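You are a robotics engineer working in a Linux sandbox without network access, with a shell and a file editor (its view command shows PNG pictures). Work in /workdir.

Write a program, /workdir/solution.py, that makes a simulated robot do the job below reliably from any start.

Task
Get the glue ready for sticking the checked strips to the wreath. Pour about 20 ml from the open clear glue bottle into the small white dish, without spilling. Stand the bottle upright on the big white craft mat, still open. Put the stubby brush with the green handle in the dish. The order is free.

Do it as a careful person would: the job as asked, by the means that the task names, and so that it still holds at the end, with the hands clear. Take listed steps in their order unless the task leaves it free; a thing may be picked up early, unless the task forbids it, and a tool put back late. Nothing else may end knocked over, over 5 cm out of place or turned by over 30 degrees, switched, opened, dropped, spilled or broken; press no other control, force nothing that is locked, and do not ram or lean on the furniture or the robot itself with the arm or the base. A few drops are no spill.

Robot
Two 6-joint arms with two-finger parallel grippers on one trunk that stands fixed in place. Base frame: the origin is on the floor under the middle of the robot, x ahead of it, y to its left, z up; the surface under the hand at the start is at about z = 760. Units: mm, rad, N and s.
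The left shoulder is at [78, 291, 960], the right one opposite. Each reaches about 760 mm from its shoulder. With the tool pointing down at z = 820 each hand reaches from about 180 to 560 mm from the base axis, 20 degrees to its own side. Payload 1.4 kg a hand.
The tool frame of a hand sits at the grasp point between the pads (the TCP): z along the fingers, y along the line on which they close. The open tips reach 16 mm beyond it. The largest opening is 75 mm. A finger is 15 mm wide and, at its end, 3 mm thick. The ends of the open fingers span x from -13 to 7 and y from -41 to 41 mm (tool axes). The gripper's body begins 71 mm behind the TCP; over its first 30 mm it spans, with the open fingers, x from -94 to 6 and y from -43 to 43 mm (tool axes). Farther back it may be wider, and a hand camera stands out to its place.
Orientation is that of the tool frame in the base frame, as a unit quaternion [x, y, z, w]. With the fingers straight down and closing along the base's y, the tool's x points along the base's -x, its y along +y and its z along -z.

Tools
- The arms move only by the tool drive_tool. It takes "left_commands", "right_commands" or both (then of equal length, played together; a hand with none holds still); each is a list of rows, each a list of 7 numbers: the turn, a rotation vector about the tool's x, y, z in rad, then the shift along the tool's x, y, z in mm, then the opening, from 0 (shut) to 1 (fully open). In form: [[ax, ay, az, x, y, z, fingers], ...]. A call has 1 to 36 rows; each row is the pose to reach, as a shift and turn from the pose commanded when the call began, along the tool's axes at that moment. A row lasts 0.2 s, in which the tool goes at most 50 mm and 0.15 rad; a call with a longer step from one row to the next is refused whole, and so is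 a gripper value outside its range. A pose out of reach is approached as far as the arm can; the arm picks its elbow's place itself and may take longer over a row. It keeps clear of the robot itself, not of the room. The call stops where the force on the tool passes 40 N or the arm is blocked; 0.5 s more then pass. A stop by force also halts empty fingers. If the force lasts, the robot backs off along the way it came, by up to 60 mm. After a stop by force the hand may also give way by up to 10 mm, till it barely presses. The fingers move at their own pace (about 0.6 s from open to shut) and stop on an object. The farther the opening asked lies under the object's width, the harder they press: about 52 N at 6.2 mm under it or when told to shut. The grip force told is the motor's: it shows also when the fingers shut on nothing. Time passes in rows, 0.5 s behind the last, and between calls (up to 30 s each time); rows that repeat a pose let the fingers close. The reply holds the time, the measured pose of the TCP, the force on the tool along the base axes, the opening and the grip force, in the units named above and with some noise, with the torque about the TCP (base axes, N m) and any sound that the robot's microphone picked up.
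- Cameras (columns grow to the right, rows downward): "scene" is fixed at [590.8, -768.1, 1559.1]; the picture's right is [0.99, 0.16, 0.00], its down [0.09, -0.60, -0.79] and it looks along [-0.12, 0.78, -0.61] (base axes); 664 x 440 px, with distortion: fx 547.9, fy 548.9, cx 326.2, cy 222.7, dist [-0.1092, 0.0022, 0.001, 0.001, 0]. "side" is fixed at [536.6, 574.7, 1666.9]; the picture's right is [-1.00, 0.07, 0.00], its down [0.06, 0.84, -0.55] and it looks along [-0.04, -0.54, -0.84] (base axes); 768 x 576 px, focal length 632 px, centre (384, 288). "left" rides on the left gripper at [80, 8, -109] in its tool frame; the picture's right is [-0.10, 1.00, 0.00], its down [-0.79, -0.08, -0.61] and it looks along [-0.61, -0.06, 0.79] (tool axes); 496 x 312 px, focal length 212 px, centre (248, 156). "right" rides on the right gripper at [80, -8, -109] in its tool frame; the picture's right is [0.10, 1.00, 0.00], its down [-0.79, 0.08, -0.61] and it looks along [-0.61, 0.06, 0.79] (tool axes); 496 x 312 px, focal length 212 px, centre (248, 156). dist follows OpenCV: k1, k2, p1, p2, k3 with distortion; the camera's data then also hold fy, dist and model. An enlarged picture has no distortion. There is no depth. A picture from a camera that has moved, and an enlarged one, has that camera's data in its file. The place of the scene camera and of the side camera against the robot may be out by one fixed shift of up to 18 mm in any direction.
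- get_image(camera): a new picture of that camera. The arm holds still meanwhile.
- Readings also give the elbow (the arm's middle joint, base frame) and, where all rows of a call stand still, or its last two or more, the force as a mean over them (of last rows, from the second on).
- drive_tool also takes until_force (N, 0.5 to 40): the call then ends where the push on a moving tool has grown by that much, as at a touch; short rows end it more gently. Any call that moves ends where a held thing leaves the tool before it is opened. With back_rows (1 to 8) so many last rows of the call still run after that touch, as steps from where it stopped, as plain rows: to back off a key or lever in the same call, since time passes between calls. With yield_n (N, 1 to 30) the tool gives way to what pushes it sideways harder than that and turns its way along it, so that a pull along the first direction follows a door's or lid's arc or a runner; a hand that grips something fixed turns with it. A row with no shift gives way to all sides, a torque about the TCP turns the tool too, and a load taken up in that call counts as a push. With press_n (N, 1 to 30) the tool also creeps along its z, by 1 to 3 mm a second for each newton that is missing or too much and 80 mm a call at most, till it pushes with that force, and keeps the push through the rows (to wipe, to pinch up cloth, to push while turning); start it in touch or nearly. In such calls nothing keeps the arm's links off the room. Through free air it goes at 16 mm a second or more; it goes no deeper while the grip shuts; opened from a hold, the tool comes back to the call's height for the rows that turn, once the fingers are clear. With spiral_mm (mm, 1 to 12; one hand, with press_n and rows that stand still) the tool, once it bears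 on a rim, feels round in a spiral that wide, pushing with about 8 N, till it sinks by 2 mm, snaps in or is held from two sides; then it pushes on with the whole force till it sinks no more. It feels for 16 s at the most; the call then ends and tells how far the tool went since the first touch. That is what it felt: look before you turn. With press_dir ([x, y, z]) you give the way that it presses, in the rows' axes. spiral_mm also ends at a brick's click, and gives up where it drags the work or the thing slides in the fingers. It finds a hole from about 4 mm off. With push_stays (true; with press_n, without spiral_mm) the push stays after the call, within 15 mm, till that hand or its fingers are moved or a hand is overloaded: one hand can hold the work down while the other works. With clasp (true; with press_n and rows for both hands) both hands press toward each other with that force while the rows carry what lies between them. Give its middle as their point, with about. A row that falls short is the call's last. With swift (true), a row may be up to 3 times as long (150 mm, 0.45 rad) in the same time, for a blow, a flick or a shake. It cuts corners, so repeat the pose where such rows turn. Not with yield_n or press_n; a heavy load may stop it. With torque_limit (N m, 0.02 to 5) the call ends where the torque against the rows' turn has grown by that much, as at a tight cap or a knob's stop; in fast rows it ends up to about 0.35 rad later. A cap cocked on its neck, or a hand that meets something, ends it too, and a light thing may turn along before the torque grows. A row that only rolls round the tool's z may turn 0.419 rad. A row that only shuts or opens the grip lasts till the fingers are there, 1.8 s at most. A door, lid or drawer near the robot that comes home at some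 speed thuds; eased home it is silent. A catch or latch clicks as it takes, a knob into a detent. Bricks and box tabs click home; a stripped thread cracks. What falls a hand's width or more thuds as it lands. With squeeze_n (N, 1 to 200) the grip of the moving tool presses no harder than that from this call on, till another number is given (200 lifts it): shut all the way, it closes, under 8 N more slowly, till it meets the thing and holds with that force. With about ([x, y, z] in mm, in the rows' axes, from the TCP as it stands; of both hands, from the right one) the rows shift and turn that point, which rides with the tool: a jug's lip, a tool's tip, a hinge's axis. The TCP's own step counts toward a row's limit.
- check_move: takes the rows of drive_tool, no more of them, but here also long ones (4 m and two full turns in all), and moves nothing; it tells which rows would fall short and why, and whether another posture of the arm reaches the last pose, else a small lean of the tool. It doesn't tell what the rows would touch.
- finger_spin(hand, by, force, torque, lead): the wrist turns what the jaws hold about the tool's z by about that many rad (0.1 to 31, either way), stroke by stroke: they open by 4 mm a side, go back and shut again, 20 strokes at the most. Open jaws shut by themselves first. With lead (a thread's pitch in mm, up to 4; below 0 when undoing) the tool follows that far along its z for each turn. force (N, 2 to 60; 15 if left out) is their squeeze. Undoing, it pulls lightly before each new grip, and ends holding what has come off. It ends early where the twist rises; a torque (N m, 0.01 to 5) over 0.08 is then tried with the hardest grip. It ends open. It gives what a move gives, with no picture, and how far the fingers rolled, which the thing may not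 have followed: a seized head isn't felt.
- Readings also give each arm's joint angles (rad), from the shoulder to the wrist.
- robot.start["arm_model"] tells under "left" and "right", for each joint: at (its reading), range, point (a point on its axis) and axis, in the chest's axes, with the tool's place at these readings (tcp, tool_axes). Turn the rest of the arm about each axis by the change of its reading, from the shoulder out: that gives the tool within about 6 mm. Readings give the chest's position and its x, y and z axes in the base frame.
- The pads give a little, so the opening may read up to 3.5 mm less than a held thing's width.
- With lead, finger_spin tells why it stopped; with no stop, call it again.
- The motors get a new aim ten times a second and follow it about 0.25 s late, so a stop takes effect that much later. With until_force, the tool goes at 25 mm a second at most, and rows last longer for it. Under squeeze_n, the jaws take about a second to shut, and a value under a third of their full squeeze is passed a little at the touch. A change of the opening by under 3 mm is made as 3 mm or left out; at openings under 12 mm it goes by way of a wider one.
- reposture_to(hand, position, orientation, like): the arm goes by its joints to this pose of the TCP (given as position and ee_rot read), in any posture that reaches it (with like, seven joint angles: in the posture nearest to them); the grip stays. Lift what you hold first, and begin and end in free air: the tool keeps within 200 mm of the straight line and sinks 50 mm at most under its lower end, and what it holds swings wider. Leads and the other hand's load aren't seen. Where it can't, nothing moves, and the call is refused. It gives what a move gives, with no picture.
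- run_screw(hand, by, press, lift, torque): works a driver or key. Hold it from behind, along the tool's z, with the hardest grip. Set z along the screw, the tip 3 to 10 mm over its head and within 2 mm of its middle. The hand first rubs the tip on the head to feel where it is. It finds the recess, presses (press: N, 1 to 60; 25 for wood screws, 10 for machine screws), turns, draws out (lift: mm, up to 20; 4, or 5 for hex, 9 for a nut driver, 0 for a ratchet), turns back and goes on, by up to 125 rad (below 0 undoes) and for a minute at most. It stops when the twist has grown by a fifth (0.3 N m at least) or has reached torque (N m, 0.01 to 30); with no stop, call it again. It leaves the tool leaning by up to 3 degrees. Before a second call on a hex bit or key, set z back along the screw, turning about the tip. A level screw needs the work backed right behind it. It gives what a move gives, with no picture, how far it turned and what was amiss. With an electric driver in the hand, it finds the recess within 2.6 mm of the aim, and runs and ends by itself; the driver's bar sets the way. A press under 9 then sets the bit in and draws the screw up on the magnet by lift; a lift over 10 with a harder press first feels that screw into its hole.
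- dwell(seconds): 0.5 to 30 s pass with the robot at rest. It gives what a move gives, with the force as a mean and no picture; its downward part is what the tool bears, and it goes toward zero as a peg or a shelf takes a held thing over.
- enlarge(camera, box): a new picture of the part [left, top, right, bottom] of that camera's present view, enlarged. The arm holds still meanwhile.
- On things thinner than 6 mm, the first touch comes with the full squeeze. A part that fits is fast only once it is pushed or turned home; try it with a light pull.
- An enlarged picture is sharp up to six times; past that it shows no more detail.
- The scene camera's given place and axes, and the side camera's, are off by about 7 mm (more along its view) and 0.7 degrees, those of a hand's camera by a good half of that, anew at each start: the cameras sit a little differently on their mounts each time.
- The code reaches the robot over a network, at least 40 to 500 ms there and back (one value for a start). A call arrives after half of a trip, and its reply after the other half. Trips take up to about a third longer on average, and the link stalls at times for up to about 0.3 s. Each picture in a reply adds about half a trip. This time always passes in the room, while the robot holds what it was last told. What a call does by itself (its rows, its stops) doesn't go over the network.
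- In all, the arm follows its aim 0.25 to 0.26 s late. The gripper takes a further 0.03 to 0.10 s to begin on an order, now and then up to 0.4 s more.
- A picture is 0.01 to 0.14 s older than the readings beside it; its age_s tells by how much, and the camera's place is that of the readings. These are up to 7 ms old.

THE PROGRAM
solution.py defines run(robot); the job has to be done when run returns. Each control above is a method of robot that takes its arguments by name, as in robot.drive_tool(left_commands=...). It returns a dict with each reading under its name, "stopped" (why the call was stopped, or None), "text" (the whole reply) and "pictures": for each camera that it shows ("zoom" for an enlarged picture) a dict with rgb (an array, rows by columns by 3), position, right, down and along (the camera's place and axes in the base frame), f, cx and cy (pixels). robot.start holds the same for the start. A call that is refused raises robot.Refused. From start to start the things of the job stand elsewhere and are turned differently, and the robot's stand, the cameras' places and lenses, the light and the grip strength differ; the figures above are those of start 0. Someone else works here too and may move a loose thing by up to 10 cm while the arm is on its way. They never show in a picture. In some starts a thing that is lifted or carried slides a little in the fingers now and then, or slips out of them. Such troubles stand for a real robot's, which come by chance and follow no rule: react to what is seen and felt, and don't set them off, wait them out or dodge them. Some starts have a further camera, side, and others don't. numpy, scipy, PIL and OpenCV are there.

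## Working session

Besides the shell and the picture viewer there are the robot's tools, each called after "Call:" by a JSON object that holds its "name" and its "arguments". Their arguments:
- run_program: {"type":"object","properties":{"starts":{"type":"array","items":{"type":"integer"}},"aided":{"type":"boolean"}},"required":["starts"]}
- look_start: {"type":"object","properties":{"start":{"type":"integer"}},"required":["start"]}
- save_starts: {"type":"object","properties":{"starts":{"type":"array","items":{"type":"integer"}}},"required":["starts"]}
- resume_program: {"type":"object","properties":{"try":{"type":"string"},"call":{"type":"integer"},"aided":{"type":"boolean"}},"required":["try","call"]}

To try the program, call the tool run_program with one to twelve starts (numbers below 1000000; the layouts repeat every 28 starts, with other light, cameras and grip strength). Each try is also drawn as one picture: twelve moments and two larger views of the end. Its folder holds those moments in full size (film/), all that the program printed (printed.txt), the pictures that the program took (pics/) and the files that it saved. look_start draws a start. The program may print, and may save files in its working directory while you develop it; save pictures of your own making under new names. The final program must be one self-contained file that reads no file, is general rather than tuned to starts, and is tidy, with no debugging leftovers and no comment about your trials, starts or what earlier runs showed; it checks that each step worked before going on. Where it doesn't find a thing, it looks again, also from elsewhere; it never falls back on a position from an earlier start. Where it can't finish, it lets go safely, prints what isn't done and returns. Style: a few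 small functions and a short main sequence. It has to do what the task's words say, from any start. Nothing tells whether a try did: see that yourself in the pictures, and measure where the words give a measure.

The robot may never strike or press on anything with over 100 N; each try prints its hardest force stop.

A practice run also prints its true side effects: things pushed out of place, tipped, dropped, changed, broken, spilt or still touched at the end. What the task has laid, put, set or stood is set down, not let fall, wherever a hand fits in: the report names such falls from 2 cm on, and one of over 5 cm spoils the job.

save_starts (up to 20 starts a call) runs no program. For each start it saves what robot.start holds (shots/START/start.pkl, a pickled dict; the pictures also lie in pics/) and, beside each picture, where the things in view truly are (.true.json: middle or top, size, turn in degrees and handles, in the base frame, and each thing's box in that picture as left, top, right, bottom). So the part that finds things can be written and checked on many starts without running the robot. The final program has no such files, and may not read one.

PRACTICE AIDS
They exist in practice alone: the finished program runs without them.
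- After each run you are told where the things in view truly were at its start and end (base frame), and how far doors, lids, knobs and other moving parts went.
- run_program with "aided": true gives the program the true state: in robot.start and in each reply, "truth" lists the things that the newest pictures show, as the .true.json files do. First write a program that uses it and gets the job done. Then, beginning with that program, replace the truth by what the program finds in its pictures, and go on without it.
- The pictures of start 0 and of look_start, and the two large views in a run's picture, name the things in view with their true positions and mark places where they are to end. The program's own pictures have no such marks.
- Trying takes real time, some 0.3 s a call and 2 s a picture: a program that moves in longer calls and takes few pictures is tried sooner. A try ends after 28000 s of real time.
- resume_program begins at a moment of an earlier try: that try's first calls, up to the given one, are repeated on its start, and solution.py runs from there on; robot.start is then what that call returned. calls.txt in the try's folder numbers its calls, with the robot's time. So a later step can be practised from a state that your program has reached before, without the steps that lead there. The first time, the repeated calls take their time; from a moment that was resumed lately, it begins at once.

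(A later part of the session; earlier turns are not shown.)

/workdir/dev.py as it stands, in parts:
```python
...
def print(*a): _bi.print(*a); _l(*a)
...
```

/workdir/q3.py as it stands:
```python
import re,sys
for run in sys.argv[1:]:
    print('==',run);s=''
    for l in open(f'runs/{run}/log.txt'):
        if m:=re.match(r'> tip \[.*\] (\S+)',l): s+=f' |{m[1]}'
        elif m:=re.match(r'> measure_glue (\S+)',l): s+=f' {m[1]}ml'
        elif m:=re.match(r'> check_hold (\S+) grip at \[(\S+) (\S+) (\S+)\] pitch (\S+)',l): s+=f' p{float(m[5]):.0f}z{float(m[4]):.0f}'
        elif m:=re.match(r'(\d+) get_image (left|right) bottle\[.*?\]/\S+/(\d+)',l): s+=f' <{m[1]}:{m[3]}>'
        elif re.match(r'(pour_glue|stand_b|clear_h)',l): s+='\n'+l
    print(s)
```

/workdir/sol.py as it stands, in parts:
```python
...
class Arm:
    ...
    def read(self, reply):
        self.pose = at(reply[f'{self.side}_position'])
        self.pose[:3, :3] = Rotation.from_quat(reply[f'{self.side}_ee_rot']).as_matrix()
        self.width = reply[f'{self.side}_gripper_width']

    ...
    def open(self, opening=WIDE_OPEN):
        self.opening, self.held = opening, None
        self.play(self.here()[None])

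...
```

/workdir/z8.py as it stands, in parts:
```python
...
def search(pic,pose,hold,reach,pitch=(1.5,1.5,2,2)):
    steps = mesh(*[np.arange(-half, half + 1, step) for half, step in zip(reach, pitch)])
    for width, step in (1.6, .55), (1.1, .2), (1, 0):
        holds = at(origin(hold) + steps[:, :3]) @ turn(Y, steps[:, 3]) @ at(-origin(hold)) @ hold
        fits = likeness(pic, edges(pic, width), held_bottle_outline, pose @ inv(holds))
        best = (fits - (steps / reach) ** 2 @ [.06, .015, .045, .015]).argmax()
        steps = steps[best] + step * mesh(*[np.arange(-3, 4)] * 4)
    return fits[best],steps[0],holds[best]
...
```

View /workdir/v/a.png

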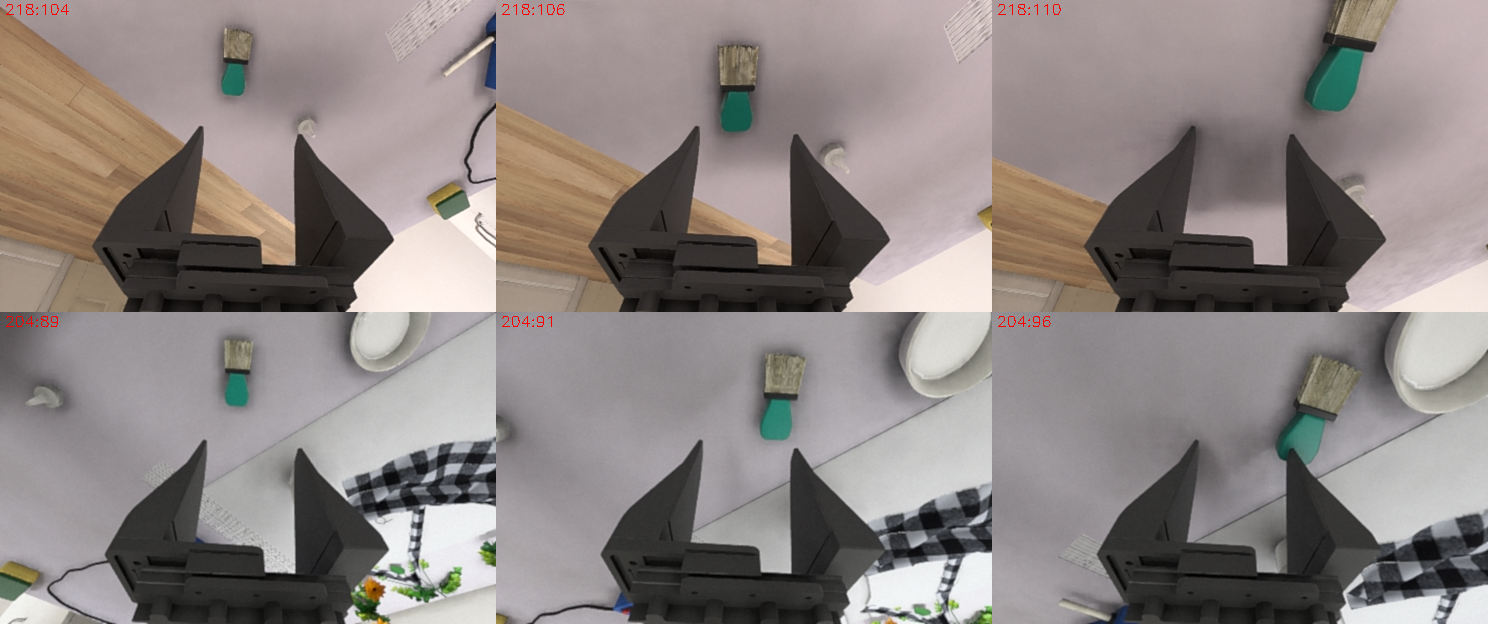

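```bash
cd /workdir; cat > s4.py <<'E'
import glob,re,numpy as np
n=0
for f in sorted(glob.glob('runs/0[23]*/log.txt')):
    pos={};held=False;last='';L=open(f).read().split('\n');n+='bottle[' in ''.join(L[:4])
    for i,l in enumerate(L):
        if 'squee=25' in l: held=True
        if re.match(r'\d+ t\d+ [lr] ',l): last=l
        for name,p in re.findall(r'(bottle|dish|brush)\[([^]]*)\]/',l):
            p=np.array(p.split(),float)
            if name in pos and np.linalg.norm(p[:2]-pos[name][:2])>12 and (name=='dish' or name=='bottle' and not held or name=='brush' and p[2]<770 and 'squee=5' not in ''.join(L[:i])):
                t=np.array(re.search(r'\[([^]]*)\]',last)[1].split(),float)
                print(f[5:-8],name,l.split()[0],pos[name],'->',p,'tcp dist',np.linalg.norm(t-pos[name]).round())
            pos[name]=p
print(n)
E
python3 s4.py; grep -l "missed the bottle" runs/*/log.txt
```

```text
021_start29 brush 69 [262.  -7. 767.] -> [250. -58. 767.] tcp dist 71.0
021_start34 brush 698 [375. -15. 847.] -> [ 287. -144.  767.] tcp dist 642.0
021_start34 brush 734 [389.   4. 851.] -> [ 289. -141.  767.] tcp dist 663.0
021_start41 brush 81 [211. -40. 767.] -> [260. -90. 767.] tcp dist 563.0
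021_start43 brush 79 [ 278. -214.  767.] -> [407.  34. 767.] tcp dist 466.0
023_start34 brush 115 [ 290. -141.  767.] -> [395. -70. 767.] tcp dist 525.0
024_start30 brush 77 [ 333. -159.  767.] -> [ 406. -182.  767.] tcp dist 73.0
024_start30 dish 108 [350. 129. 775.] -> [351. 111. 775.] tcp dist 155.0
024_start33 brush 125 [276. -29. 767.] -> [214.  -8. 767.] tcp dist 64.0
024_start33 brush 143 [214.  -8. 767.] -> [274. -47. 767.] tcp dist 588.0
024_start33 brush 167 [273. -47. 767.] -> [328. -17. 767.] tcp dist 581.0
024_start37 brush 98 [338.  49. 767.] -> [294.   6. 767.] tcp dist 36.0
024_start48 brush 67 [ 384. -164.  767.] -> [ 386. -106.  767.] tcp dist 66.0
024_start48 dish 88 [376. -53. 790.] -> [385. -22. 775.] tcp dist 99.0
025_start48 brush 21 [ 386. -106.  767.] -> [ 322. -133.  767.] tcp dist 604.0
026_start60 brush 78 [ 203. -148.  767.] -> [ 263. -183.  767.] tcp dist 471.0
026_start60 brush 98 [ 263. -183.  767.] -> [175. -57. 767.] tcp dist 261.0
026_start60 brush 116 [175. -57. 767.] -> [238. -81. 767.] tcp dist 538.0
026_start69 brush 82 [211. -40. 767.] -> [275. -65. 767.] tcp dist 563.0
026_start69 brush 106 [275. -65. 767.] -> [232.  29. 767.] tcp dist 206.0
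026_start70 brush 107 [393. -52. 767.] -> [444. -60. 767.] tcp dist 71.0
026_start77 brush 103 [ 206. -252.  767.] -> [ 250. -293.  767.] tcp dist 399.0
026_start78 brush 107 [ 582. -189.  767.] -> [ 563. -221.  767.] tcp dist 711.0
026_start78 brush 137 [ 475. -128.  876.] -> [ 564. -220.  767.] tcp dist 74.0
026_start80 brush 89 [228. 221. 861.] -> [232.  12. 767.] tcp dist 89.0
026_start80 brush 119 [227. 217. 859.] -> [235.  12. 767.] tcp dist 85.0
028_start33 brush 65 [276. -29. 767.] -> [214. -38. 767.] tcp dist 64.0
028_start33 brush 69 [214. -38. 767.] -> [190. -41. 767.] tcp dist 635.0
028_start33 brush 83 [190. -41. 767.] -> [257. -55. 767.] tcp dist 552.0
028_start34 brush 75 [ 290. -141.  767.] -> [ 284. -212.  767.] tcp dist 66.0
028_start34 dish 113 [392.  84. 775.] -> [336. 108. 775.] tcp dist 165.0
028_start60 brush 81 [ 203. -148.  767.] -> [ 261. -182.  767.] tcp dist 470.0
028_start69 brush 82 [211. -40. 767.] -> [274. -66. 767.] tcp dist 565.0
028_start74 brush 130 [ 221. -410.  767.] -> [ 197. -357.  767.] tcp dist 79.0
028_start74 brush 134 [ 197. -357.  767.] -> [ 188. -337.  767.] tcp dist 332.0
028_start74 brush 151 [ 188. -337.  767.] -> [ 253. -335.  767.] tcp dist 340.0
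028_start75 brush 101 [ 500. -181.  767.] -> [ 456. -123.  767.] tcp dist 26.0
029_start102 brush 173 [ 221. -410.  767.] -> [ 281. -383.  767.] tcp dist 330.0
029_start108 brush 76 [228.  15. 767.] -> [250. -33. 767.] tcp dist 73.0
029_start110 brush 90 [ 220. -104.  767.] -> [264. -52. 767.] tcp dist 691.0
029_start87 brush 103 [ 579. -220.  767.] -> [ 539. -244.  767.] tcp dist 64.0
029_start87 brush 107 [ 539. -244.  767.] -> [ 523. -255.  767.] tcp dist 649.0
029_start88 brush 81 [ 203. -148.  767.] -> [ 263. -181.  767.] tcp dist 472.0
029_start94 dish 294 [ 408. -105.  775.] -> [423. -95. 775.] tcp dist 619.0
032_start105 brush 134 [ 206. -252.  767.] -> [ 250. -293.  767.] tcp dist 400.0
032_start120 brush 62 [ 365. -130.  767.] -> [ 415. -143.  767.] tcp dist 68.0
71
runs/021_start34/log.txt
```

```bash
cd /workdir; cat > lint.py <<'E'
import ast,collections,re
src=open('sol.py').read();t=ast.parse(src)
loads=collections.Counter(n.id for n in ast.walk(t) if isinstance(n,ast.Name) and isinstance(n.ctx,ast.Load))
attrs=collections.Counter(n.attr for n in ast.walk(t) if isinstance(n,ast.Attribute) and isinstance(n.ctx,ast.Load))
for n in t.body:
    names=[n.name] if isinstance(n,(ast.FunctionDef,ast.ClassDef)) else [x.id for x in ast.walk(n) if isinstance(x,ast.Name) and isinstance(x.ctx,ast.Store)] if isinstance(n,ast.Assign) else []
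    for x in names:
        if not loads[x]: print('unused',x)
for n in ast.walk(t):
    if isinstance(n,ast.Attribute) and isinstance(n.ctx,ast.Store) and not attrs[n.attr]: print('attr',n.attr)
    if isinstance(n,ast.ClassDef):
        for f in n.body:
            if isinstance(f,ast.FunctionDef) and not attrs[f.name] and f.name[0]!='_': print('method',f.name)
    if isinstance(n,ast.FunctionDef):
        l={x.id for x in ast.walk(n) if isinstance(x,ast.Name) and isinstance(x.ctx,ast.Load)}
        for x in [a.arg for a in n.args.args]+[x.id for x in ast.walk(n) if isinstance(x,ast.Name) and isinstance(x.ctx,ast.Store)]:
            if x not in l and x!='_': print(n.name,x)
print(len(src.split('\n')),max(map(len,src.split('\n'))))
E
python3 lint.py; python3 q3.py 032_start120 032_start122
```

```text
unused run
dish_outline away
dish_outline above
1115 138
== 032_start120
 <16:0> p52z66 <19:40> p52z66 <23:65> 0.0ml p55z65 |76.0 0.0ml p55z66 |78.6 1.1ml p55z66 |80.0 3.8ml p55z67 |80.8 6.5ml p55z67 |81.7 7.0ml p54z66 |84.6 17.3ml p53z66 |85.6 19.7ml p53z66 <47:4> p52z66 <54:0>
== 032_start122
 <15:0> p58z62 <19:36> <21:37> p58z62 <25:61> 0.0ml p58z62 |76.0 0.0ml p58z62 |79.2 0.0ml p58z62 |81.4 0.0ml p58z62 |84.0 0.0ml p57z62 |87.7 3.2ml p57z62 |88.5 4.6ml p58z63 |88.7 12.2ml p58z63 |89.3 15.6ml p58z62 |89.8 18.5ml p61z61 |86.9 22.2ml p61z62 <59:7> p61z62 <66:0>
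```

Call:
{"name": "run_program", "arguments": {"starts": [280,281,282,285,286,287,289,291,292,295,296,297], "aided": false}}

```text
start 280: the program ran to its end; ended at 296 s after 97 calls; force stops 0; side effects: none; picture: runs/034_start280/film.png
truly, at the start (base frame, mm): tacky glue bottle middle [399.0, -186.0, 818.0], turned 26.0 degrees; glue dish middle [399.0, 126.0, 775.0], turned 29.0 degrees; craft mat middle [783.0, 52.0, 761.0], turned -90.0 degrees; stubby brush middle [381.0, -19.0, 767.0], turned -60.0 degrees; glue bottle cap middle [350.0, -280.0, 779.0], turned -90.0 degrees; spring clamp middle [493.0, 205.0, 765.0], turned -75.0 degrees; fifth clamp jaw middle [505.0, 212.0, 765.0], turned to -0.0 degrees (shut 0.0, open 34.0); spring clamp middle [513.0, 270.0, 765.0], turned -24.0 degrees; fourth clamp jaw middle [515.0, 283.0, 765.0], turned to -0.0 degrees (shut 0.0, open 34.0); spring clamp middle [506.0, 323.0, 765.0], turned 22.0 degrees; third clamp jaw middle [498.0, 334.0, 765.0], turned to -0.0 degrees (shut 0.0, open 34.0); glue stick middle [573.0, -348.0, 774.0], slid to 0.0 (shut 0.0, open 60.0); spring clamp middle [512.0, 379.0, 765.0], turned -12.0 degrees; second clamp jaw middle [512.0, 393.0, 765.0], turned to -0.0 degrees (shut 0.0, open 34.0); sponge middle [510.0, -725.0, 776.0]; spring clamp middle [510.0, 428.0, 765.0], turned 10.0 degrees
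truly, at the end (base frame, mm): tacky glue bottle middle [630.0, -151.0, 820.0], turned 27.0 degrees; glue dish middle [399.0, 126.0, 775.0], turned 29.0 degrees; craft mat middle [783.0, 52.0, 761.0], turned -90.0 degrees; stubby brush middle [394.0, 118.0, 785.0], turned 58.0 degrees
truly, parts that move: fifth clamp jaw turns from 0 (shut) to 34 (open) degrees: -0 at the start, -0 to -0 on the way, -0 at the end; fourth clamp jaw turns from 0 (shut) to 34 (open) degrees: -0 at the start, -0 to -0 on the way, -0 at the end; third clamp jaw turns from 0 (shut) to 34 (open) degrees: -0 at the start, -0 to -0 on the way, -0 at the end; glue stick slides from 0 (shut) to 60 (open) mm: 0 at the start, 0 to 0 on the way, 0 at the end; second clamp jaw turns from 0 (shut) to 34 (open) degrees: -0 at the start, -0 to -0 on the way, -0 at the end; glue gun trigger turns from 0 (shut) to 17 (open) degrees: -0 at the start, -0 to -0 on the way, -0 at the end; first clamp jaw turns from 0 (shut) to 34 (open) degrees: -0 at the start, -0 to -0 on the way, -0 at the end; glue gun switch slides from 0 (shut) to 6 (open) mm: -0 at the start, -0 to -0 on the way, -0 at the end
The dish holds about 19.7 ml of glue.

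start 281: the program ran to its end; ended at 360 s after 109 calls; force stops 0; side effects: none; picture: runs/034_start281/film.png
truly, at the start (base frame, mm): tacky glue bottle middle [358.0, -175.0, 818.0], turned 5.0 degrees; glue dish middle [473.0, -27.0, 775.0], turned -119.0 degrees; craft mat middle [783.0, 52.0, 761.0], turned -90.0 degrees; stubby brush middle [262.0, -7.0, 767.0], turned 80.0 degrees; glue bottle cap middle [350.0, -280.0, 779.0], turned -90.0 degrees; spring clamp middle [493.0, 205.0, 765.0], turned -75.0 degrees; fifth clamp jaw middle [505.0, 212.0, 765.0], turned to -0.0 degrees (shut 0.0, open 34.0); spring clamp middle [513.0, 270.0, 765.0], turned -24.0 degrees; fourth clamp jaw middle [515.0, 283.0, 765.0], turned to -0.0 degrees (shut 0.0, open 34.0); spring clamp middle [506.0, 323.0, 765.0], turned 22.0 degrees; third clamp jaw middle [498.0, 334.0, 765.0], turned to -0.0 degrees (shut 0.0, open 34.0); glue stick middle [573.0, -348.0, 774.0], slid to 0.0 (shut 0.0, open 60.0); spring clamp middle [512.0, 379.0, 765.0], turned -12.0 degrees
truly, at the end (base frame, mm): tacky glue bottle middle [644.0, 294.0, 820.0], turned -174.0 degrees; glue dish middle [473.0, -27.0, 775.0], turned -119.0 degrees; craft mat middle [783.0, 52.0, 761.0], turned -90.0 degrees; stubby brush middle [482.0, -30.0, 785.0], turned 170.0 degrees
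truly, parts that move: fifth clamp jaw turns from 0 (shut) to 34 (open) degrees: -0 at the start, -0 to -0 on the way, -0 at the end; fourth clamp jaw turns from 0 (shut) to 34 (open) degrees: -0 at the start, -0 to -0 on the way, -0 at the end; third clamp jaw turns from 0 (shut) to 34 (open) degrees: -0 at the start, -0 to -0 on the way, -0 at the end; glue stick slides from 0 (shut) to 60 (open) mm: 0 at the start, 0 to 0 on the way, 0 at the end; second clamp jaw turns from 0 (shut) to 34 (open) degrees: -0 at the start, -0 to -0 on the way, -0 at the end; first clamp jaw turns from 0 (shut) to 34 (open) degrees: -0 at the start, -0 to -0 on the way, -0 at the end; glue gun trigger turns from 0 (shut) to 17 (open) degrees: -0 at the start, -0 to -0 on the way, -0 at the end; glue gun switch slides from 0 (shut) to 6 (open) mm: -0 at the start, -0 to -0 on the way, -0 at the end
put_brush: the brush is not where it was seen
The dish holds about 19.7 ml of glue.

start 282: the program ran to its end; ended at 303 s after 109 calls; force stops 0; side effects: none; picture: runs/034_start282/film.png
truly, at the start (base frame, mm): tacky glue bottle middle [369.0, -86.0, 818.0], turned -125.0 degrees; glue dish middle [350.0, 129.0, 775.0], turned -106.0 degrees; craft mat middle [733.0, 52.0, 761.0], turned -90.0 degrees; stubby brush middle [333.0, -159.0, 767.0], turned 160.0 degrees; glue bottle cap middle [300.0, -280.0, 779.0], turned -90.0 degrees; spring clamp middle [443.0, 205.0, 765.0], turned -75.0 degrees; fifth clamp jaw middle [455.0, 212.0, 765.0], turned to -0.0 degrees (shut 0.0, open 34.0); spring clamp middle [463.0, 270.0, 765.0], turned -24.0 degrees; fourth clamp jaw middle [465.0, 283.0, 765.0], turned to -0.0 degrees (shut 0.0, open 34.0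); spring clamp middle [456.0, 323.0, 765.0], turned 22.0 degrees; third clamp jaw middle [448.0, 334.0, 765.0], turned to -0.0 degrees (shut 0.0, open 34.0); spring clamp middle [462.0, 379.0, 765.0], turned -12.0 degrees; second clamp jaw middle [462.0, 393.0, 765.0], turned to -0.0 degrees (shut 0.0, open 34.0); glue stick middle [523.0, -348.0, 774.0], slid to 0.0 (shut 0.0, open 60.0); spring clamp middle [460.0, 428.0, 765.0], turned 10.0 degrees; first clamp jaw middle [454.0, 441.0, 765.0], turned to -0.0 degrees (shut 0.0, open 34.0)
truly, at the end (base frame, mm): tacky glue bottle middle [601.0, 262.0, 820.0], turned 56.0 degrees; glue dish middle [350.0, 129.0, 775.0], turned -106.0 degrees; craft mat middle [734.0, 52.0, 761.0], turned -90.0 degrees; stubby brush middle [351.0, 138.0, 785.0], turned -99.0 degrees; glue bottle cap middle [300.0, -280.0, 779.0], turned -90.0 degrees
truly, parts that move: fifth clamp jaw turns from 0 (shut) to 34 (open) degrees: -0 at the start, -0 to -0 on the way, -0 at the end; fourth clamp jaw turns from 0 (shut) to 34 (open) degrees: -0 at the start, -0 to -0 on the way, -0 at the end; third clamp jaw turns from 0 (shut) to 34 (open) degrees: -0 at the start, -0 to -0 on the way, -0 at the end; second clamp jaw turns from 0 (shut) to 34 (open) degrees: -0 at the start, -0 to -0 on the way, -0 at the end; glue stick slides from 0 (shut) to 60 (open) mm: 0 at the start, 0 to 0 on the way, 0 at the end; first clamp jaw turns from 0 (shut) to 34 (open) degrees: -0 at the start, -0 to -0 on the way, -0 at the end; glue gun trigger turns from 0 (shut) to 17 (open) degrees: -0 at the start, -0 to -0 on the way, -0 at the end; glue gun switch slides from 0 (shut) to 6 (open) mm: -0 at the start, -0 to -0 on the way, -0 at the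 end
put_brush: the brush is not where it was seen
The dish holds about 19.7 ml of glue.

start 285: the program ran to its end; ended at 458 s after 147 calls; force stops 0; side effects: none; picture: runs/034_start285/film.png
truly, at the start (base frame, mm): tacky glue bottle middle [371.0, -169.0, 818.0], turned -139.0 degrees; glue dish middle [288.0, 101.0, 775.0], turned 3.0 degrees; craft mat middle [733.0, 102.0, 761.0], turned -90.0 degrees; stubby brush middle [276.0, -29.0, 767.0], turned -77.0 degrees; glue bottle cap middle [300.0, -230.0, 779.0], turned -90.0 degrees; spring clamp middle [443.0, 255.0, 765.0], turned -75.0 degrees; fifth clamp jaw middle [455.0, 262.0, 765.0], turned to -0.0 degrees (shut 0.0, open 34.0); spring clamp middle [463.0, 320.0, 765.0], turned -24.0 degrees; fourth clamp jaw middle [465.0, 333.0, 765.0], turned to -0.0 degrees (shut 0.0, open 34.0); spring clamp middle [456.0, 373.0, 765.0], turned 22.0 degrees; glue stick middle [523.0, -298.0, 774.0], slid to 0.0 (shut 0.0, open 60.0); third clamp jaw middle [448.0, 384.0, 765.0], turned to -0.0 degrees (shut 0.0, open 34.0); spring clamp middle [462.0, 429.0, 765.0], turned -12.0 degrees; second clamp jaw middle [462.0, 443.0, 765.0], turned to -0.0 degrees (shut 0.0, open 34.0); glue gun middle [636.0, -332.0, 774.0], turned 6.0 degrees; spring clamp middle [460.0, 478.0, 765.0], turned 10.0 degrees
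truly, at the end (base frame, mm): tacky glue bottle middle [612.0, 320.0, 820.0], turned -69.0 degrees; glue dish middle [288.0, 101.0, 775.0], turned 3.0 degrees; craft mat middle [733.0, 102.0, 761.0], turned -90.0 degrees; stubby brush middle [285.0, 89.0, 786.0], turned 56.0 degrees
truly, parts that move: fifth clamp jaw turns from 0 (shut) to 34 (open) degrees: -0 at the start, -0 to -0 on the way, -0 at the end; fourth clamp jaw turns from 0 (shut) to 34 (open) degrees: -0 at the start, -0 to -0 on the way, -0 at the end; glue stick slides from 0 (shut) to 60 (open) mm: 0 at the start, 0 to 0 on the way, 0 at the end; third clamp jaw turns from 0 (shut) to 34 (open) degrees: -0 at the start, -0 to -0 on the way, -0 at the end; second clamp jaw turns from 0 (shut) to 34 (open) degrees: -0 at the start, -0 to -0 on the way, -0 at the end; glue gun trigger turns from 0 (shut) to 17 (open) degrees: -0 at the start, -0 to -0 on the way, -0 at the end; first clamp jaw turns from 0 (shut) to 34 (open) degrees: -0 at the start, -0 to -0 on the way, -0 at the end; glue gun switch slides from 0 (shut) to 6 (open) mm: -0 at the start, -0 to -0 on the way, -0 at the end
put_brush: the brush is not where it was seen
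The dish holds about 19.7 ml of glue.

start 286: the program ran to its end; ended at 429 s after 127 calls; force stops 0; side effects: none; picture: runs/034_start286/film.png
truly, at the start (base frame, mm): tacky glue bottle middle [361.0, -59.0, 818.0], turned 153.0 degrees; glue dish middle [392.0, 84.0, 775.0], turned 66.0 degrees; craft mat middle [783.0, 52.0, 761.0], turned -90.0 degrees; stubby brush middle [290.0, -141.0, 767.0], turned 150.0 degrees; glue bottle cap middle [350.0, -280.0, 779.0], turned -90.0 degrees; spring clamp middle [493.0, 205.0, 765.0], turned -75.0 degrees; fifth clamp jaw middle [505.0, 212.0, 765.0], turned to -0.0 degrees (shut 0.0, open 34.0); spring clamp middle [513.0, 270.0, 765.0], turned -24.0 degrees; fourth clamp jaw middle [515.0, 283.0, 765.0], turned to -0.0 degrees (shut 0.0, open 34.0); spring clamp middle [506.0, 323.0, 765.0], turned 22.0 degrees; third clamp jaw middle [498.0, 334.0, 765.0], turned to -0.0 degrees (shut 0.0, open 34.0); glue stick middle [573.0, -348.0, 774.0], slid to 0.0 (shut 0.0, open 60.0); spring clamp middle [512.0, 379.0, 765.0], turned -12.0 degrees; second clamp jaw middle [511.0, 393.0, 765.0], turned to -0.0 degrees (shut 0.0, open 34.0); spring clamp middle [510.0, 428.0, 765.0], turned 10.0 degrees; sponge middle [510.0, -725.0, 776.0]
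truly, at the end (base frame, mm): tacky glue bottle middle [630.0, 291.0, 820.0], turned -162.0 degrees; glue dish middle [392.0, 84.0, 775.0], turned 66.0 degrees; craft mat middle [784.0, 52.0, 761.0], turned -90.0 degrees; stubby brush middle [393.0, 94.0, 785.0], turned -83.0 degrees
truly, parts that move: fifth clamp jaw turns from 0 (shut) to 34 (open) degrees: -0 at the start, -0 to -0 on the way, -0 at the end; fourth clamp jaw turns from 0 (shut) to 34 (open) degrees: -0 at the start, -0 to -0 on the way, -0 at the end; third clamp jaw turns from 0 (shut) to 34 (open) degrees: -0 at the start, -0 to -0 on the way, -0 at the end; glue stick slides from 0 (shut) to 60 (open) mm: 0 at the start, 0 to 0 on the way, 0 at the end; second clamp jaw turns from 0 (shut) to 34 (open) degrees: -0 at the start, -0 to -0 on the way, -0 at the end; glue gun trigger turns from 0 (shut) to 17 (open) degrees: -0 at the start, -0 to -0 on the way, -0 at the end; first clamp jaw turns from 0 (shut) to 34 (open) degrees: -0 at the start, -0 to -0 on the way, -0 at the end
pour_glue: the bottle is slipping
The dish holds about 22.2 ml of glue.

start 287: the program ran to its end; ended at 332 s after 108 calls; force stops 0; side effects: none; picture: runs/034_start287/film.png
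truly, at the start (base frame, mm): tacky glue bottle middle [296.0, -213.0, 818.0], turned 110.0 degrees; glue dish middle [325.0, 53.0, 775.0], turned -171.0 degrees; craft mat middle [733.0, 2.0, 761.0], turned -90.0 degrees; stubby brush middle [269.0, -89.0, 767.0], turned -72.0 degrees; glue bottle cap middle [300.0, -330.0, 779.0], turned -90.0 degrees; spring clamp middle [443.0, 155.0, 765.0], turned -75.0 degrees; fifth clamp jaw middle [455.0, 162.0, 765.0], turned to -0.0 degrees (shut 0.0, open 34.0); spring clamp middle [463.0, 220.0, 765.0], turned -24.0 degrees; fourth clamp jaw middle [465.0, 233.0, 765.0], turned to -0.0 degrees (shut 0.0, open 34.0); glue stick middle [523.0, -398.0, 774.0], slid to 0.0 (shut 0.0, open 60.0); spring clamp middle [456.0, 273.0, 765.0], turned 22.0 degrees; third clamp jaw middle [448.0, 284.0, 765.0], turned to -0.0 degrees (shut 0.0, open 34.0); spring clamp middle [462.0, 329.0, 765.0], turned -12.0 degrees; glue gun middle [637.0, -432.0, 774.0], turned 6.0 degrees; second clamp jaw middle [461.0, 343.0, 765.0], turned to -0.0 degrees (shut 0.0, open 34.0); glue gun trigger middle [616.0, -427.0, 774.0], turned to -0.0 degrees (shut 0.0, open 17.0)
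truly, at the end (base frame, mm): tacky glue bottle middle [598.0, -146.0, 820.0], turned 134.0 degrees; glue dish middle [325.0, 53.0, 775.0], turned -171.0 degrees; craft mat middle [733.0, 2.0, 761.0], turned -90.0 degrees; stubby brush middle [326.0, 62.0, 785.0], turned -91.0 degrees; glue bottle cap middle [300.0, -330.0, 779.0], turned -90.0 degrees
truly, parts that move: fifth clamp jaw turns from 0 (shut) to 34 (open) degrees: -0 at the start, -0 to -0 on the way, -0 at the end; fourth clamp jaw turns from 0 (shut) to 34 (open) degrees: -0 at the start, -0 to -0 on the way, -0 at the end; glue stick slides from 0 (shut) to 60 (open) mm: 0 at the start, 0 to 0 on the way, 0 at the end; third clamp jaw turns from 0 (shut) to 34 (open) degrees: -0 at the start, -0 to -0 on the way, -0 at the end; second clamp jaw turns from 0 (shut) to 34 (open) degrees: -0 at the start, -0 to -0 on the way, -0 at the end; glue gun trigger turns from 0 (shut) to 17 (open) degrees: -0 at the start, -0 to -0 on the way, -0 at the end; first clamp jaw turns from 0 (shut) to 34 (open) degrees: -0 at the start, -0 to -0 on the way, -0 at the end
put_brush: the brush is not where it was seen
The dish holds about 21.0 ml of glue.

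start 289: the program ran to its end; ended at 387 s after 134 calls; force stops 0; side effects: none; picture: runs/034_start289/film.png
truly, at the start (base frame, mm): tacky glue bottle middle [429.0, 190.0, 818.0], turned 32.0 degrees; glue dish middle [211.0, 163.0, 775.0], turned 33.0 degrees; craft mat middle [446.0, 520.0, 761.0], turned -45.0 degrees; stubby brush middle [338.0, 49.0, 767.0], turned -70.0 degrees; spring clamp middle [133.0, 423.0, 765.0], turned -30.0 degrees; fifth clamp jaw middle [137.0, 436.0, 765.0], turned to -0.0 degrees (shut 0.0, open 34.0); glue bottle cap middle [375.0, -21.0, 779.0], turned -45.0 degrees; spring clamp middle [101.0, 483.0, 765.0], turned 21.0 degrees; fourth clamp jaw middle [93.0, 494.0, 765.0], turned to -0.0 degrees (shut 0.0, open 34.0); near fabric edge middle [363.0, 564.0, 771.0], its own corners [[344.0, 560.0, 764.0], [445.0, 390.0, 763.0], [478.0, 414.0, 765.0], [372.0, 575.0, 772.0]], 67% lying open; spring clamp middle [58.0, 516.0, 765.0], turned 67.0 degrees; third clamp jaw middle [45.0, 518.0, 765.0], turned to -0.0 degrees (shut 0.0, open 34.0); check fabric middle [411.0, 581.0, 774.0], its own corners [[373.0, 575.0, 772.0], [478.0, 415.0, 767.0], [521.0, 414.0, 771.0], [427.0, 590.0, 779.0]], 48% lying open; thread tangle middle [500.0, 494.0, 764.0]; far fabric edge middle [454.0, 584.0, 773.0], its own corners [[427.0, 590.0, 780.0], [522.0, 415.0, 772.0], [547.0, 432.0, 766.0], [462.0, 593.0, 763.0]], 47% lying open; spring clamp middle [23.0, 559.0, 765.0], turned 33.0 degrees
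truly, at the end (base frame, mm): tacky glue bottle middle [220.0, 583.0, 820.0], turned -123.0 degrees; glue dish middle [211.0, 163.0, 775.0], turned 33.0 degrees; craft mat middle [446.0, 521.0, 761.0], turned -45.0 degrees; stubby brush middle [202.0, 165.0, 785.0], turned -3.0 degrees; spring clamp middle [23.0, 559.0, 765.0], turned 33.0 degrees; second clamp jaw middle [13.0, 569.0, 765.0], turned to -0.0 degrees (shut 0.0, open 34.0); third clamp jaw middle [45.0, 518.0, 765.0], turned to -0.0 degrees (shut 0.0, open 34.0); spring clamp middle [-13.0, 593.0, 765.0], turned 55.0 degrees; first clamp jaw middle [-26.0, 597.0, 765.0], turned to -0.0 degrees (shut 0.0, open 34.0); spring clamp middle [58.0, 516.0, 765.0], turned 67.0 degrees; fourth clamp jaw middle [93.0, 494.0, 765.0], turned to -0.0 degrees (shut 0.0, open 34.0); spring clamp middle [101.0, 483.0, 765.0], turned 21.0 degrees; fifth clamp jaw middle [137.0, 436.0, 765.0], turned to -0.0 degrees (shut 0.0, open 34.0); spring clamp middle [133.0, 423.0, 765.0], turned -30.0 degrees; wire wreath ring middle [-71.0, 750.0, 767.0], turned -33.0 degrees; near fabric edge middle [363.0, 565.0, 771.0], its own corners [[344.0, 561.0, 764.0], [445.0, 391.0, 763.0], [477.0, 415.0, 765.0], [372.0, 576.0, 772.0]], 67% lying open
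truly, parts that move: fifth clamp jaw turns from 0 (shut) to 34 (open) degrees: -0 at the start, -0 to -0 on the way, -0 at the end; fourth clamp jaw turns from 0 (shut) to 34 (open) degrees: -0 at the start, -0 to -0 on the way, -0 at the end; third clamp jaw turns from 0 (shut) to 34 (open) degrees: -0 at the start, -0 to -0 on the way, -0 at the end; second clamp jaw turns from 0 (shut) to 34 (open) degrees: -0 at the start, -0 to -0 on the way, -0 at the end; first clamp jaw turns from 0 (shut) to 34 (open) degrees: -0 at the start, -0 to -0 on the way, -0 at the end; glue stick slides from 0 (shut) to 60 (open) mm: 0 at the start, 0 to 0 on the way, 0 at the end; glue gun trigger turns from 0 (shut) to 17 (open) degrees: -0 at the start, -0 to -0 on the way, -0 at the end; glue gun switch slides from 0 (shut) to 6 (open) mm: -0 at the start, -0 to -0 on the way, -0 at the end
pour_glue: the bottle has to be taken anew, at 0 ml
The dish holds about 21.6 ml of glue.

start 291: the program ran to its end; ended at 288 s after 95 calls; force stops 0; side effects: none; picture: runs/034_start291/film.png
truly, at the start (base frame, mm): tacky glue bottle middle [400.0, -322.0, 818.0], turned 171.0 degrees; glue dish middle [422.0, 25.0, 775.0], turned -35.0 degrees; craft mat middle [733.0, 2.0, 761.0], turned -90.0 degrees; stubby brush middle [293.0, -137.0, 767.0], turned 62.0 degrees; glue bottle cap middle [300.0, -330.0, 779.0], turned -90.0 degrees; spring clamp middle [443.0, 155.0, 765.0], turned -75.0 degrees; fifth clamp jaw middle [455.0, 162.0, 765.0], turned to -0.0 degrees (shut 0.0, open 34.0); glue stick middle [523.0, -398.0, 774.0], slid to 0.0 (shut 0.0, open 60.0); spring clamp middle [463.0, 220.0, 765.0], turned -24.0 degrees; fourth clamp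 jaw middle [465.0, 233.0, 765.0], turned to -0.0 degrees (shut 0.0, open 34.0); spring clamp middle [456.0, 273.0, 765.0], turned 22.0 degrees; third clamp jaw middle [448.0, 284.0, 765.0], turned to -0.0 degrees (shut 0.0, open 34.0); glue gun middle [636.0, -432.0, 774.0], turned 6.0 degrees; spring clamp middle [462.0, 329.0, 765.0], turned -12.0 degrees; clear ruler middle [673.0, -297.0, 763.0], turned -85.0 degrees; second clamp jaw middle [462.0, 343.0, 765.0], turned to -0.0 degrees (shut 0.0, open 34.0)
truly, at the end (base frame, mm): tacky glue bottle middle [610.0, -199.0, 820.0], turned 179.0 degrees; glue dish middle [422.0, 25.0, 775.0], turned -35.0 degrees; craft mat middle [733.0, 2.0, 761.0], turned -90.0 degrees; stubby brush middle [429.0, 18.0, 785.0], turned 147.0 degrees; glue bottle cap middle [300.0, -330.0, 779.0], turned -90.0 degrees
truly, parts that move: fifth clamp jaw turns from 0 (shut) to 34 (open) degrees: -0 at the start, -0 to -0 on the way, -0 at the end; glue stick slides from 0 (shut) to 60 (open) mm: 0 at the start, 0 to 0 on the way, 0 at the end; fourth clamp jaw turns from 0 (shut) to 34 (open) degrees: -0 at the start, -0 to -0 on the way, -0 at the end; third clamp jaw turns from 0 (shut) to 34 (open) degrees: -0 at the start, -0 to -0 on the way, -0 at the end; second clamp jaw turns from 0 (shut) to 34 (open) degrees: -0 at the start, -0 to -0 on the way, -0 at the end; glue gun trigger turns from 0 (shut) to 17 (open) degrees: -0 at the start, -0 to -0 on the way, -0 at the end
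The dish holds about 19.7 ml of glue.

start 292: the program ran to its end; ended at 314 s after 100 calls; force stops 0; side effects: none; picture: runs/034_start292/film.png
truly, at the start (base frame, mm): tacky glue bottle middle [411.0, -243.0, 818.0], turned 42.0 degrees; glue dish middle [344.0, 83.0, 775.0], turned 128.0 degrees; craft mat middle [783.0, 52.0, 761.0], turned -90.0 degrees; stubby brush middle [314.0, -82.0, 767.0], turned 31.0 degrees; glue bottle cap middle [350.0, -280.0, 779.0], turned -90.0 degrees; spring clamp middle [493.0, 205.0, 765.0], turned -75.0 degrees; fifth clamp jaw middle [505.0, 212.0, 765.0], turned to -0.0 degrees (shut 0.0, open 34.0); spring clamp middle [513.0, 270.0, 765.0], turned -24.0 degrees; fourth clamp jaw middle [515.0, 283.0, 765.0], turned to -0.0 degrees (shut 0.0, open 34.0); spring clamp middle [506.0, 323.0, 765.0], turned 22.0 degrees; third clamp jaw middle [498.0, 334.0, 765.0], turned to -0.0 degrees (shut 0.0, open 34.0); glue stick middle [573.0, -348.0, 774.0], slid to 0.0 (shut 0.0, open 60.0); spring clamp middle [512.0, 379.0, 765.0], turned -12.0 degrees
truly, at the end (base frame, mm): tacky glue bottle middle [629.0, -172.0, 820.0], turned 34.0 degrees; glue dish middle [344.0, 83.0, 775.0], turned 128.0 degrees; craft mat middle [784.0, 52.0, 761.0], turned -90.0 degrees; stubby brush middle [352.0, 79.0, 785.0], turned 155.0 degrees
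truly, parts that move: fifth clamp jaw turns from 0 (shut) to 34 (open) degrees: -0 at the start, -0 to -0 on the way, -0 at the end; fourth clamp jaw turns from 0 (shut) to 34 (open) degrees: -0 at the start, -0 to -0 on the way, -0 at the end; third clamp jaw turns from 0 (shut) to 34 (open) degrees: -0 at the start, -0 to -0 on the way, -0 at the end; glue stick slides from 0 (shut) to 60 (open) mm: 0 at the start, 0 to 0 on the way, 0 at the end; glue gun trigger turns from 0 (shut) to 17 (open) degrees: -0 at the start, -0 to -0 on the way, -0 at the end; second clamp jaw turns from 0 (shut) to 34 (open) degrees: -0 at the start, -0 to -0 on the way, -0 at the end; first clamp jaw turns from 0 (shut) to 34 (open) degrees: -0 at the start, -0 to -0 on the way, -0 at the end; glue gun switch slides from 0 (shut) to 6 (open) mm: -0 at the start, -0 to -0 on the way, -0 at the end
The dish holds about 19.7 ml of glue.

start 295: the program ran to its end; ended at 304 s after 96 calls; force stops 0; side effects: none; picture: runs/034_start295/film.png
truly, at the start (base frame, mm): tacky glue bottle middle [417.0, -203.0, 818.0], turned -141.0 degrees; glue dish middle [382.0, 127.0, 775.0], turned -153.0 degrees; craft mat middle [783.0, 52.0, 761.0], turned -90.0 degrees; stubby brush middle [278.0, -214.0, 767.0], turned -170.0 degrees; spring clamp middle [493.0, 205.0, 765.0], turned -75.0 degrees; glue bottle cap middle [350.0, -280.0, 779.0], turned -90.0 degrees; fifth clamp jaw middle [505.0, 212.0, 765.0], turned to -0.0 degrees (shut 0.0, open 34.0); spring clamp middle [513.0, 270.0, 765.0], turned -24.0 degrees; fourth clamp jaw middle [515.0, 283.0, 765.0], turned to -0.0 degrees (shut 0.0, open 34.0); spring clamp middle [506.0, 323.0, 765.0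], turned 22.0 degrees; third clamp jaw middle [498.0, 334.0, 765.0], turned to -0.0 degrees (shut 0.0, open 34.0); spring clamp middle [512.0, 379.0, 765.0], turned -12.0 degrees; second clamp jaw middle [512.0, 393.0, 765.0], turned to -0.0 degrees (shut 0.0, open 34.0); glue stick middle [573.0, -348.0, 774.0], slid to 0.0 (shut 0.0, open 60.0); sponge middle [510.0, -725.0, 776.0]; spring clamp middle [510.0, 428.0, 765.0], turned 10.0 degrees
truly, at the end (base frame, mm): tacky glue bottle middle [631.0, -146.0, 820.0], turned -125.0 degrees; glue dish middle [382.0, 127.0, 775.0], turned -153.0 degrees; craft mat middle [783.0, 52.0, 761.0], turned -90.0 degrees; stubby brush middle [391.0, 127.0, 785.0], turned -179.0 degrees
truly, parts that move: fifth clamp jaw turns from 0 (shut) to 34 (open) degrees: -0 at the start, -0 to -0 on the way, -0 at the end; fourth clamp jaw turns from 0 (shut) to 34 (open) degrees: -0 at the start, -0 to -0 on the way, -0 at the end; third clamp jaw turns from 0 (shut) to 34 (open) degrees: -0 at the start, -0 to -0 on the way, -0 at the end; second clamp jaw turns from 0 (shut) to 34 (open) degrees: -0 at the start, -0 to -0 on the way, -0 at the end; glue stick slides from 0 (shut) to 60 (open) mm: 0 at the start, 0 to 0 on the way, 0 at the end; glue gun trigger turns from 0 (shut) to 17 (open) degrees: -0 at the start, -0 to -0 on the way, -0 at the end; first clamp jaw turns from 0 (shut) to 34 (open) degrees: -0 at the start, -0 to -0 on the way, -0 at the end; glue gun switch slides from 0 (shut) to 6 (open) mm: -0 at the start, -0 to -0 on the way, -0 at the end
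The dish holds about 19.7 ml of glue.

start 296: the program ran to its end; ended at 445 s after 166 calls; force stops 0; side effects: none; picture: runs/034_start296/film.png
truly, at the start (base frame, mm): tacky glue bottle middle [323.0, -224.0, 818.0], turned -58.0 degrees; glue dish middle [465.0, 8.0, 775.0], turned 121.0 degrees; craft mat middle [733.0, 52.0, 761.0], turned -90.0 degrees; stubby brush middle [313.0, -52.0, 767.0], turned 161.0 degrees; glue bottle cap middle [300.0, -280.0, 779.0], turned -90.0 degrees; spring clamp middle [443.0, 205.0, 765.0], turned -75.0 degrees; fifth clamp jaw middle [455.0, 212.0, 765.0], turned to -0.0 degrees (shut 0.0, open 34.0); glue stick middle [523.0, -348.0, 774.0], slid to 0.0 (shut 0.0, open 60.0); spring clamp middle [463.0, 270.0, 765.0], turned -24.0 degrees; fourth clamp jaw middle [465.0, 283.0, 765.0], turned to -0.0 degrees (shut 0.0, open 34.0); spring clamp middle [456.0, 323.0, 765.0], turned 22.0 degrees; third clamp jaw middle [448.0, 334.0, 765.0], turned to -0.0 degrees (shut 0.0, open 34.0); glue gun middle [636.0, -382.0, 774.0], turned 6.0 degrees; spring clamp middle [462.0, 379.0, 765.0], turned -12.0 degrees; glue gun trigger middle [616.0, -377.0, 774.0], turned to -0.0 degrees (shut 0.0, open 17.0)
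truly, at the end (base frame, mm): tacky glue bottle middle [585.0, -158.0, 820.0], turned 159.0 degrees; glue dish middle [465.0, 7.0, 775.0], turned 122.0 degrees; craft mat middle [733.0, 52.0, 761.0], turned -90.0 degrees; stubby brush middle [476.0, 9.0, 785.0], turned -153.0 degrees; glue bottle cap middle [300.0, -280.0, 779.0], turned -90.0 degrees
truly, parts that move: fifth clamp jaw turns from 0 (shut) to 34 (open) degrees: -0 at the start, -0 to -0 on the way, -0 at the end; glue stick slides from 0 (shut) to 60 (open) mm: 0 at the start, 0 to 0 on the way, 0 at the end; fourth clamp jaw turns from 0 (shut) to 34 (open) degrees: -0 at the start, -0 to -0 on the way, -0 at the end; third clamp jaw turns from 0 (shut) to 34 (open) degrees: -0 at the start, -0 to -0 on the way, -0 at the end; glue gun trigger turns from 0 (shut) to 17 (open) degrees: -0 at the start, -0 to -0 on the way, -0 at the end; glue gun switch slides from 0 (shut) to 6 (open) mm: -0 at the start, -0 to -0 on the way, -0 at the end
pour_glue: the bottle left the fingers
pour_glue: the bottle has to be taken anew, at 0 ml
pour_glue: the bottle left the fingers
The dish holds about 19.7 ml of glue.

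start 297: the program ran to its end; ended at 289 s after 96 calls; force stops 0; side effects: none; picture: runs/034_start297/film.png
truly, at the start (base frame, mm): tacky glue bottle middle [391.0, -60.0, 818.0], turned 8.0 degrees; glue dish middle [297.0, 69.0, 775.0], turned -70.0 degrees; craft mat middle [733.0, 102.0, 761.0], turned -90.0 degrees; stubby brush middle [282.0, -141.0, 767.0], turned 177.0 degrees; glue bottle cap middle [300.0, -230.0, 779.0], turned -90.0 degrees; glue stick middle [523.0, -298.0, 774.0], slid to 0.0 (shut 0.0, open 60.0); spring clamp middle [443.0, 255.0, 765.0], turned -75.0 degrees; fifth clamp jaw middle [455.0, 262.0, 765.0], turned to -0.0 degrees (shut 0.0, open 34.0); spring clamp middle [463.0, 320.0, 765.0], turned -24.0 degrees; fourth clamp jaw middle [465.0, 333.0, 765.0], turned to -0.0 degrees (shut 0.0, open 34.0); glue gun middle [636.0, -332.0, 774.0], turned 6.0 degrees; glue gun trigger middle [616.0, -327.0, 774.0], turned to -0.0 degrees (shut 0.0, open 17.0); spring clamp middle [456.0, 373.0, 765.0], turned 22.0 degrees; third clamp jaw middle [448.0, 384.0, 765.0], turned to -0.0 degrees (shut 0.0, open 34.0); clear ruler middle [673.0, -197.0, 763.0], turned -85.0 degrees
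truly, at the end (base frame, mm): tacky glue bottle middle [619.0, 276.0, 820.0], turned -173.0 degrees; glue dish middle [298.0, 69.0, 775.0], turned -73.0 degrees; craft mat middle [735.0, 103.0, 761.0], turned -90.0 degrees; stubby brush middle [300.0, 78.0, 785.0], turned -99.0 degrees; glue bottle cap middle [300.0, -230.0, 779.0], turned -90.0 degrees
truly, parts that move: glue stick slides from 0 (shut) to 60 (open) mm: 0 at the start, 0 to 0 on the way, 0 at the end; fifth clamp jaw turns from 0 (shut) to 34 (open) degrees: -0 at the start, -0 to -0 on the way, -0 at the end; fourth clamp jaw turns from 0 (shut) to 34 (open) degrees: -0 at the start, -0 to -0 on the way, -0 at the end; glue gun trigger turns from 0 (shut) to 17 (open) degrees: -0 at the start, -0 to -0 on the way, -0 at the end; third clamp jaw turns from 0 (shut) to 34 (open) degrees: -0 at the start, -0 to -0 on the way, -0 at the end; second clamp jaw turns from 0 (shut) to 34 (open) degrees: -0 at the start, -0 to -0 on the way, -0 at the end; first clamp jaw turns from 0 (shut) to 34 (open) degrees: -0 at the start, -0 to -0 on the way, -0 at the end; glue gun switch slides from 0 (shut) to 6 (open) mm: -0 at the start, -0 to -0 on the way, -0 at the end
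The dish holds about 21.0 ml of glue.
```

```bash
cd /workdir; rm -rf src_v9; cp -r src src_v9; cp sol.py sol_v9.py; python3 q3.py 034_start286 034_start289 034_start296; for s in 286 296; do grep -v "^> offset" runs/034_start$s/log.txt | grep -B5 -A1 -E "left the fingers|is slipping" | cut -c1-190; echo; done; grep -v "^> offset" runs/034_start289/log.txt | grep -B16 "taken anew" | cut -c1-120; grep -h "bottle_is_on_mat" runs/03[34]*/log.txt | awk '{printf "%s ", $NF}'
```

```text
== 034_start286
 p43z63
pour_glue: the bottle is slipping
 p43z63 p56z66 p56z64 0.0ml p56z67 |76.0 0.0ml p56z67 |78.6 0.0ml p56z68 |80.8 0.0ml p56z68 |83.4 4.0ml p56z68 |84.4 3.9ml p59z68 |84.2 3.9ml p60z67 |85.4 3.4ml p60z68 |88.0 13.3ml p60z68 |88.8 14.4ml p60z68 |90.1 17.9ml p59z68 |90.7 22.2ml p59z68 p60z68
== 034_start289
 p51z57 p48z71 0.0ml p49z74
pour_glue: the bottle has to be taken anew, at 0 ml
 p64z77 p44z70 p45z70 0.0ml p45z70 |76.0 0.0ml p46z69 |77.5 0.0ml p46z70 |80.1 0.0ml p46z69 |82.7 1.0ml p46z68 |84.3 4.0ml p46z68 |85.2 4.0ml p49z66 |84.1 11.7ml p50z70 |84.0 15.0ml p48z71 |86.9 18.5ml p46z69 |88.5 21.6ml p46z67 p46z69
== 034_start296
 p53z64
pour_glue: the bottle left the fingers
 p56z66 p56z80 0.0ml p55z81
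pour_glue: the bottle has to be taken anew, at 0 ml
 p59z82 p51z65
pour_glue: the bottle left the fingers
 p60z62 p60z63 0.0ml p60z63 |76.0 0.0ml p60z63 |78.5 0.0ml p60z63 |81.1 0.0ml p60z64 |83.7 0.0ml p64z64 |82.7 0.0ml p64z65 |85.2 0.0ml p64z65 |87.4 4.2ml p64z66 |88.1 5.6ml p64z66 |89.4 8.0ml p64z66 |90.4 16.1ml p65z67 |90.0 19.7ml p67z66 p67z63
13 t40 r 7r [351 -39 826] F [-1 0 2] w 75.0 err [-2 2 -2] 0.8d
14 t43 r 1r [351 -40 824] F [0 0 1] w 44.6 squee=25 err [0 -1 -2] 0.6d
15 get_image right
> check_hold 1.1 grip at [-3.9 3.7 63.] pitch 43.1
16 t48 r 9r [351 -43 878] F [0 0 -2] w 42.8 err [-1 -3 -11] 1.3d
pour_glue: the bottle is slipping
17 t49 r 3r [350 -43 917] F [0 0 -4] w 42.8 err [0 -1 -1] 1.3d

12 t28 r 1r [324 -225 824] F [-1 -1 1] w 44.2 squee=25 err [-2 2 -1] 0.3d
13 get_image right
> check_hold 3.0 grip at [-2.7 -1.5 64.3] pitch 53.0
14 t32 r 9r [321 -224 885] F [0 0 -4] w 43.7 err [-4 1 -4] 1.1d
15 t37 r 20r [256 -192 915] F [0 0 0] w 2.2 stopped in row 11 (right hand): the held thing left the tool; the commanded pose is now the measured one err [34 1 -8] 38.0d
pour_glue: the bottle left the fingers
16 t38 r 1r [256 -192 915] F [0 0 0] w 49.8 err [0 0 0] 0.1d
--
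62 t144 r 1r [284 -196 824] F [1 -2 -1] w 74.8 err [-2 0 -3] 0.5d
63 t146 r 1r [284 -195 823] F [2 -1 0] w 44.5 squee=25 err [0 1 0] 0.4d
64 get_image right
> check_hold 0.9 grip at [-0.2 -0.9 64.7] pitch 50.9
65 t151 r 9r [281 -196 887] F [1 1 -2] w 28.3 stopped in row 9 (right hand): the held thing left the tool; the commanded pose is now the measured one err [-3 -1 -2] 0.8d
pour_glue: the bottle left the fingers
66 t152 r 1r [281 -196 886] F [1 0 -1] w 50.4 err [0 0 0] 0.0d

16 t44 l 9r [436 194 890] F [2 -2 -3] w 44.2 err [-2 3 -11] 1.2d
17 t48 l 15r [381 134 920] F [5 -4 -1] w 44.2 err [4 -4 4] 1.1d
18 t51 l 14r [225 127 897] F [-2 1 -2] w 44.2 err [2 1 5] 1.5d
19 get_image left
> locate dish 1.43 [210.3 176.1 768.] lean[2. -0.] yaw0
> hover dish left 130 ease [30.5 18.9 16.1 16.4]
20 get_image left
> check_hold -2.5 grip at [1.4 2. 70.8] pitch 48.2
21 t54 l 2r [212 145 902] F [2 -2 -2] w 44.2 err [0 -2 -3] 0.5d
22 t57 l 9r [212 147 852] F [4 -1 -2] w 44.2 err [-1 5 1] 1.4d
23 get_image left
> locate dish 1.15 [208.6 168.3 758.3] lean[3.5 1.] yaw-0
> gauge -0.14 0.0
> measure_glue 0.0 ml
> check_hold 0.8 grip at [0.3 2.3 74.4] pitch 49.0
24 t61 l 9r [211 140 898] F [-5 4 -2] w 44.2 err [-1 -1 -1] 0.5d
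pour_glue: the bottle has to be taken anew, at 0 ml
84 72 80 58 88 86 63 69 91 74 -353 -353 -126 100 60 71 76 88 60 78 106 84 60 64 64 90 
```

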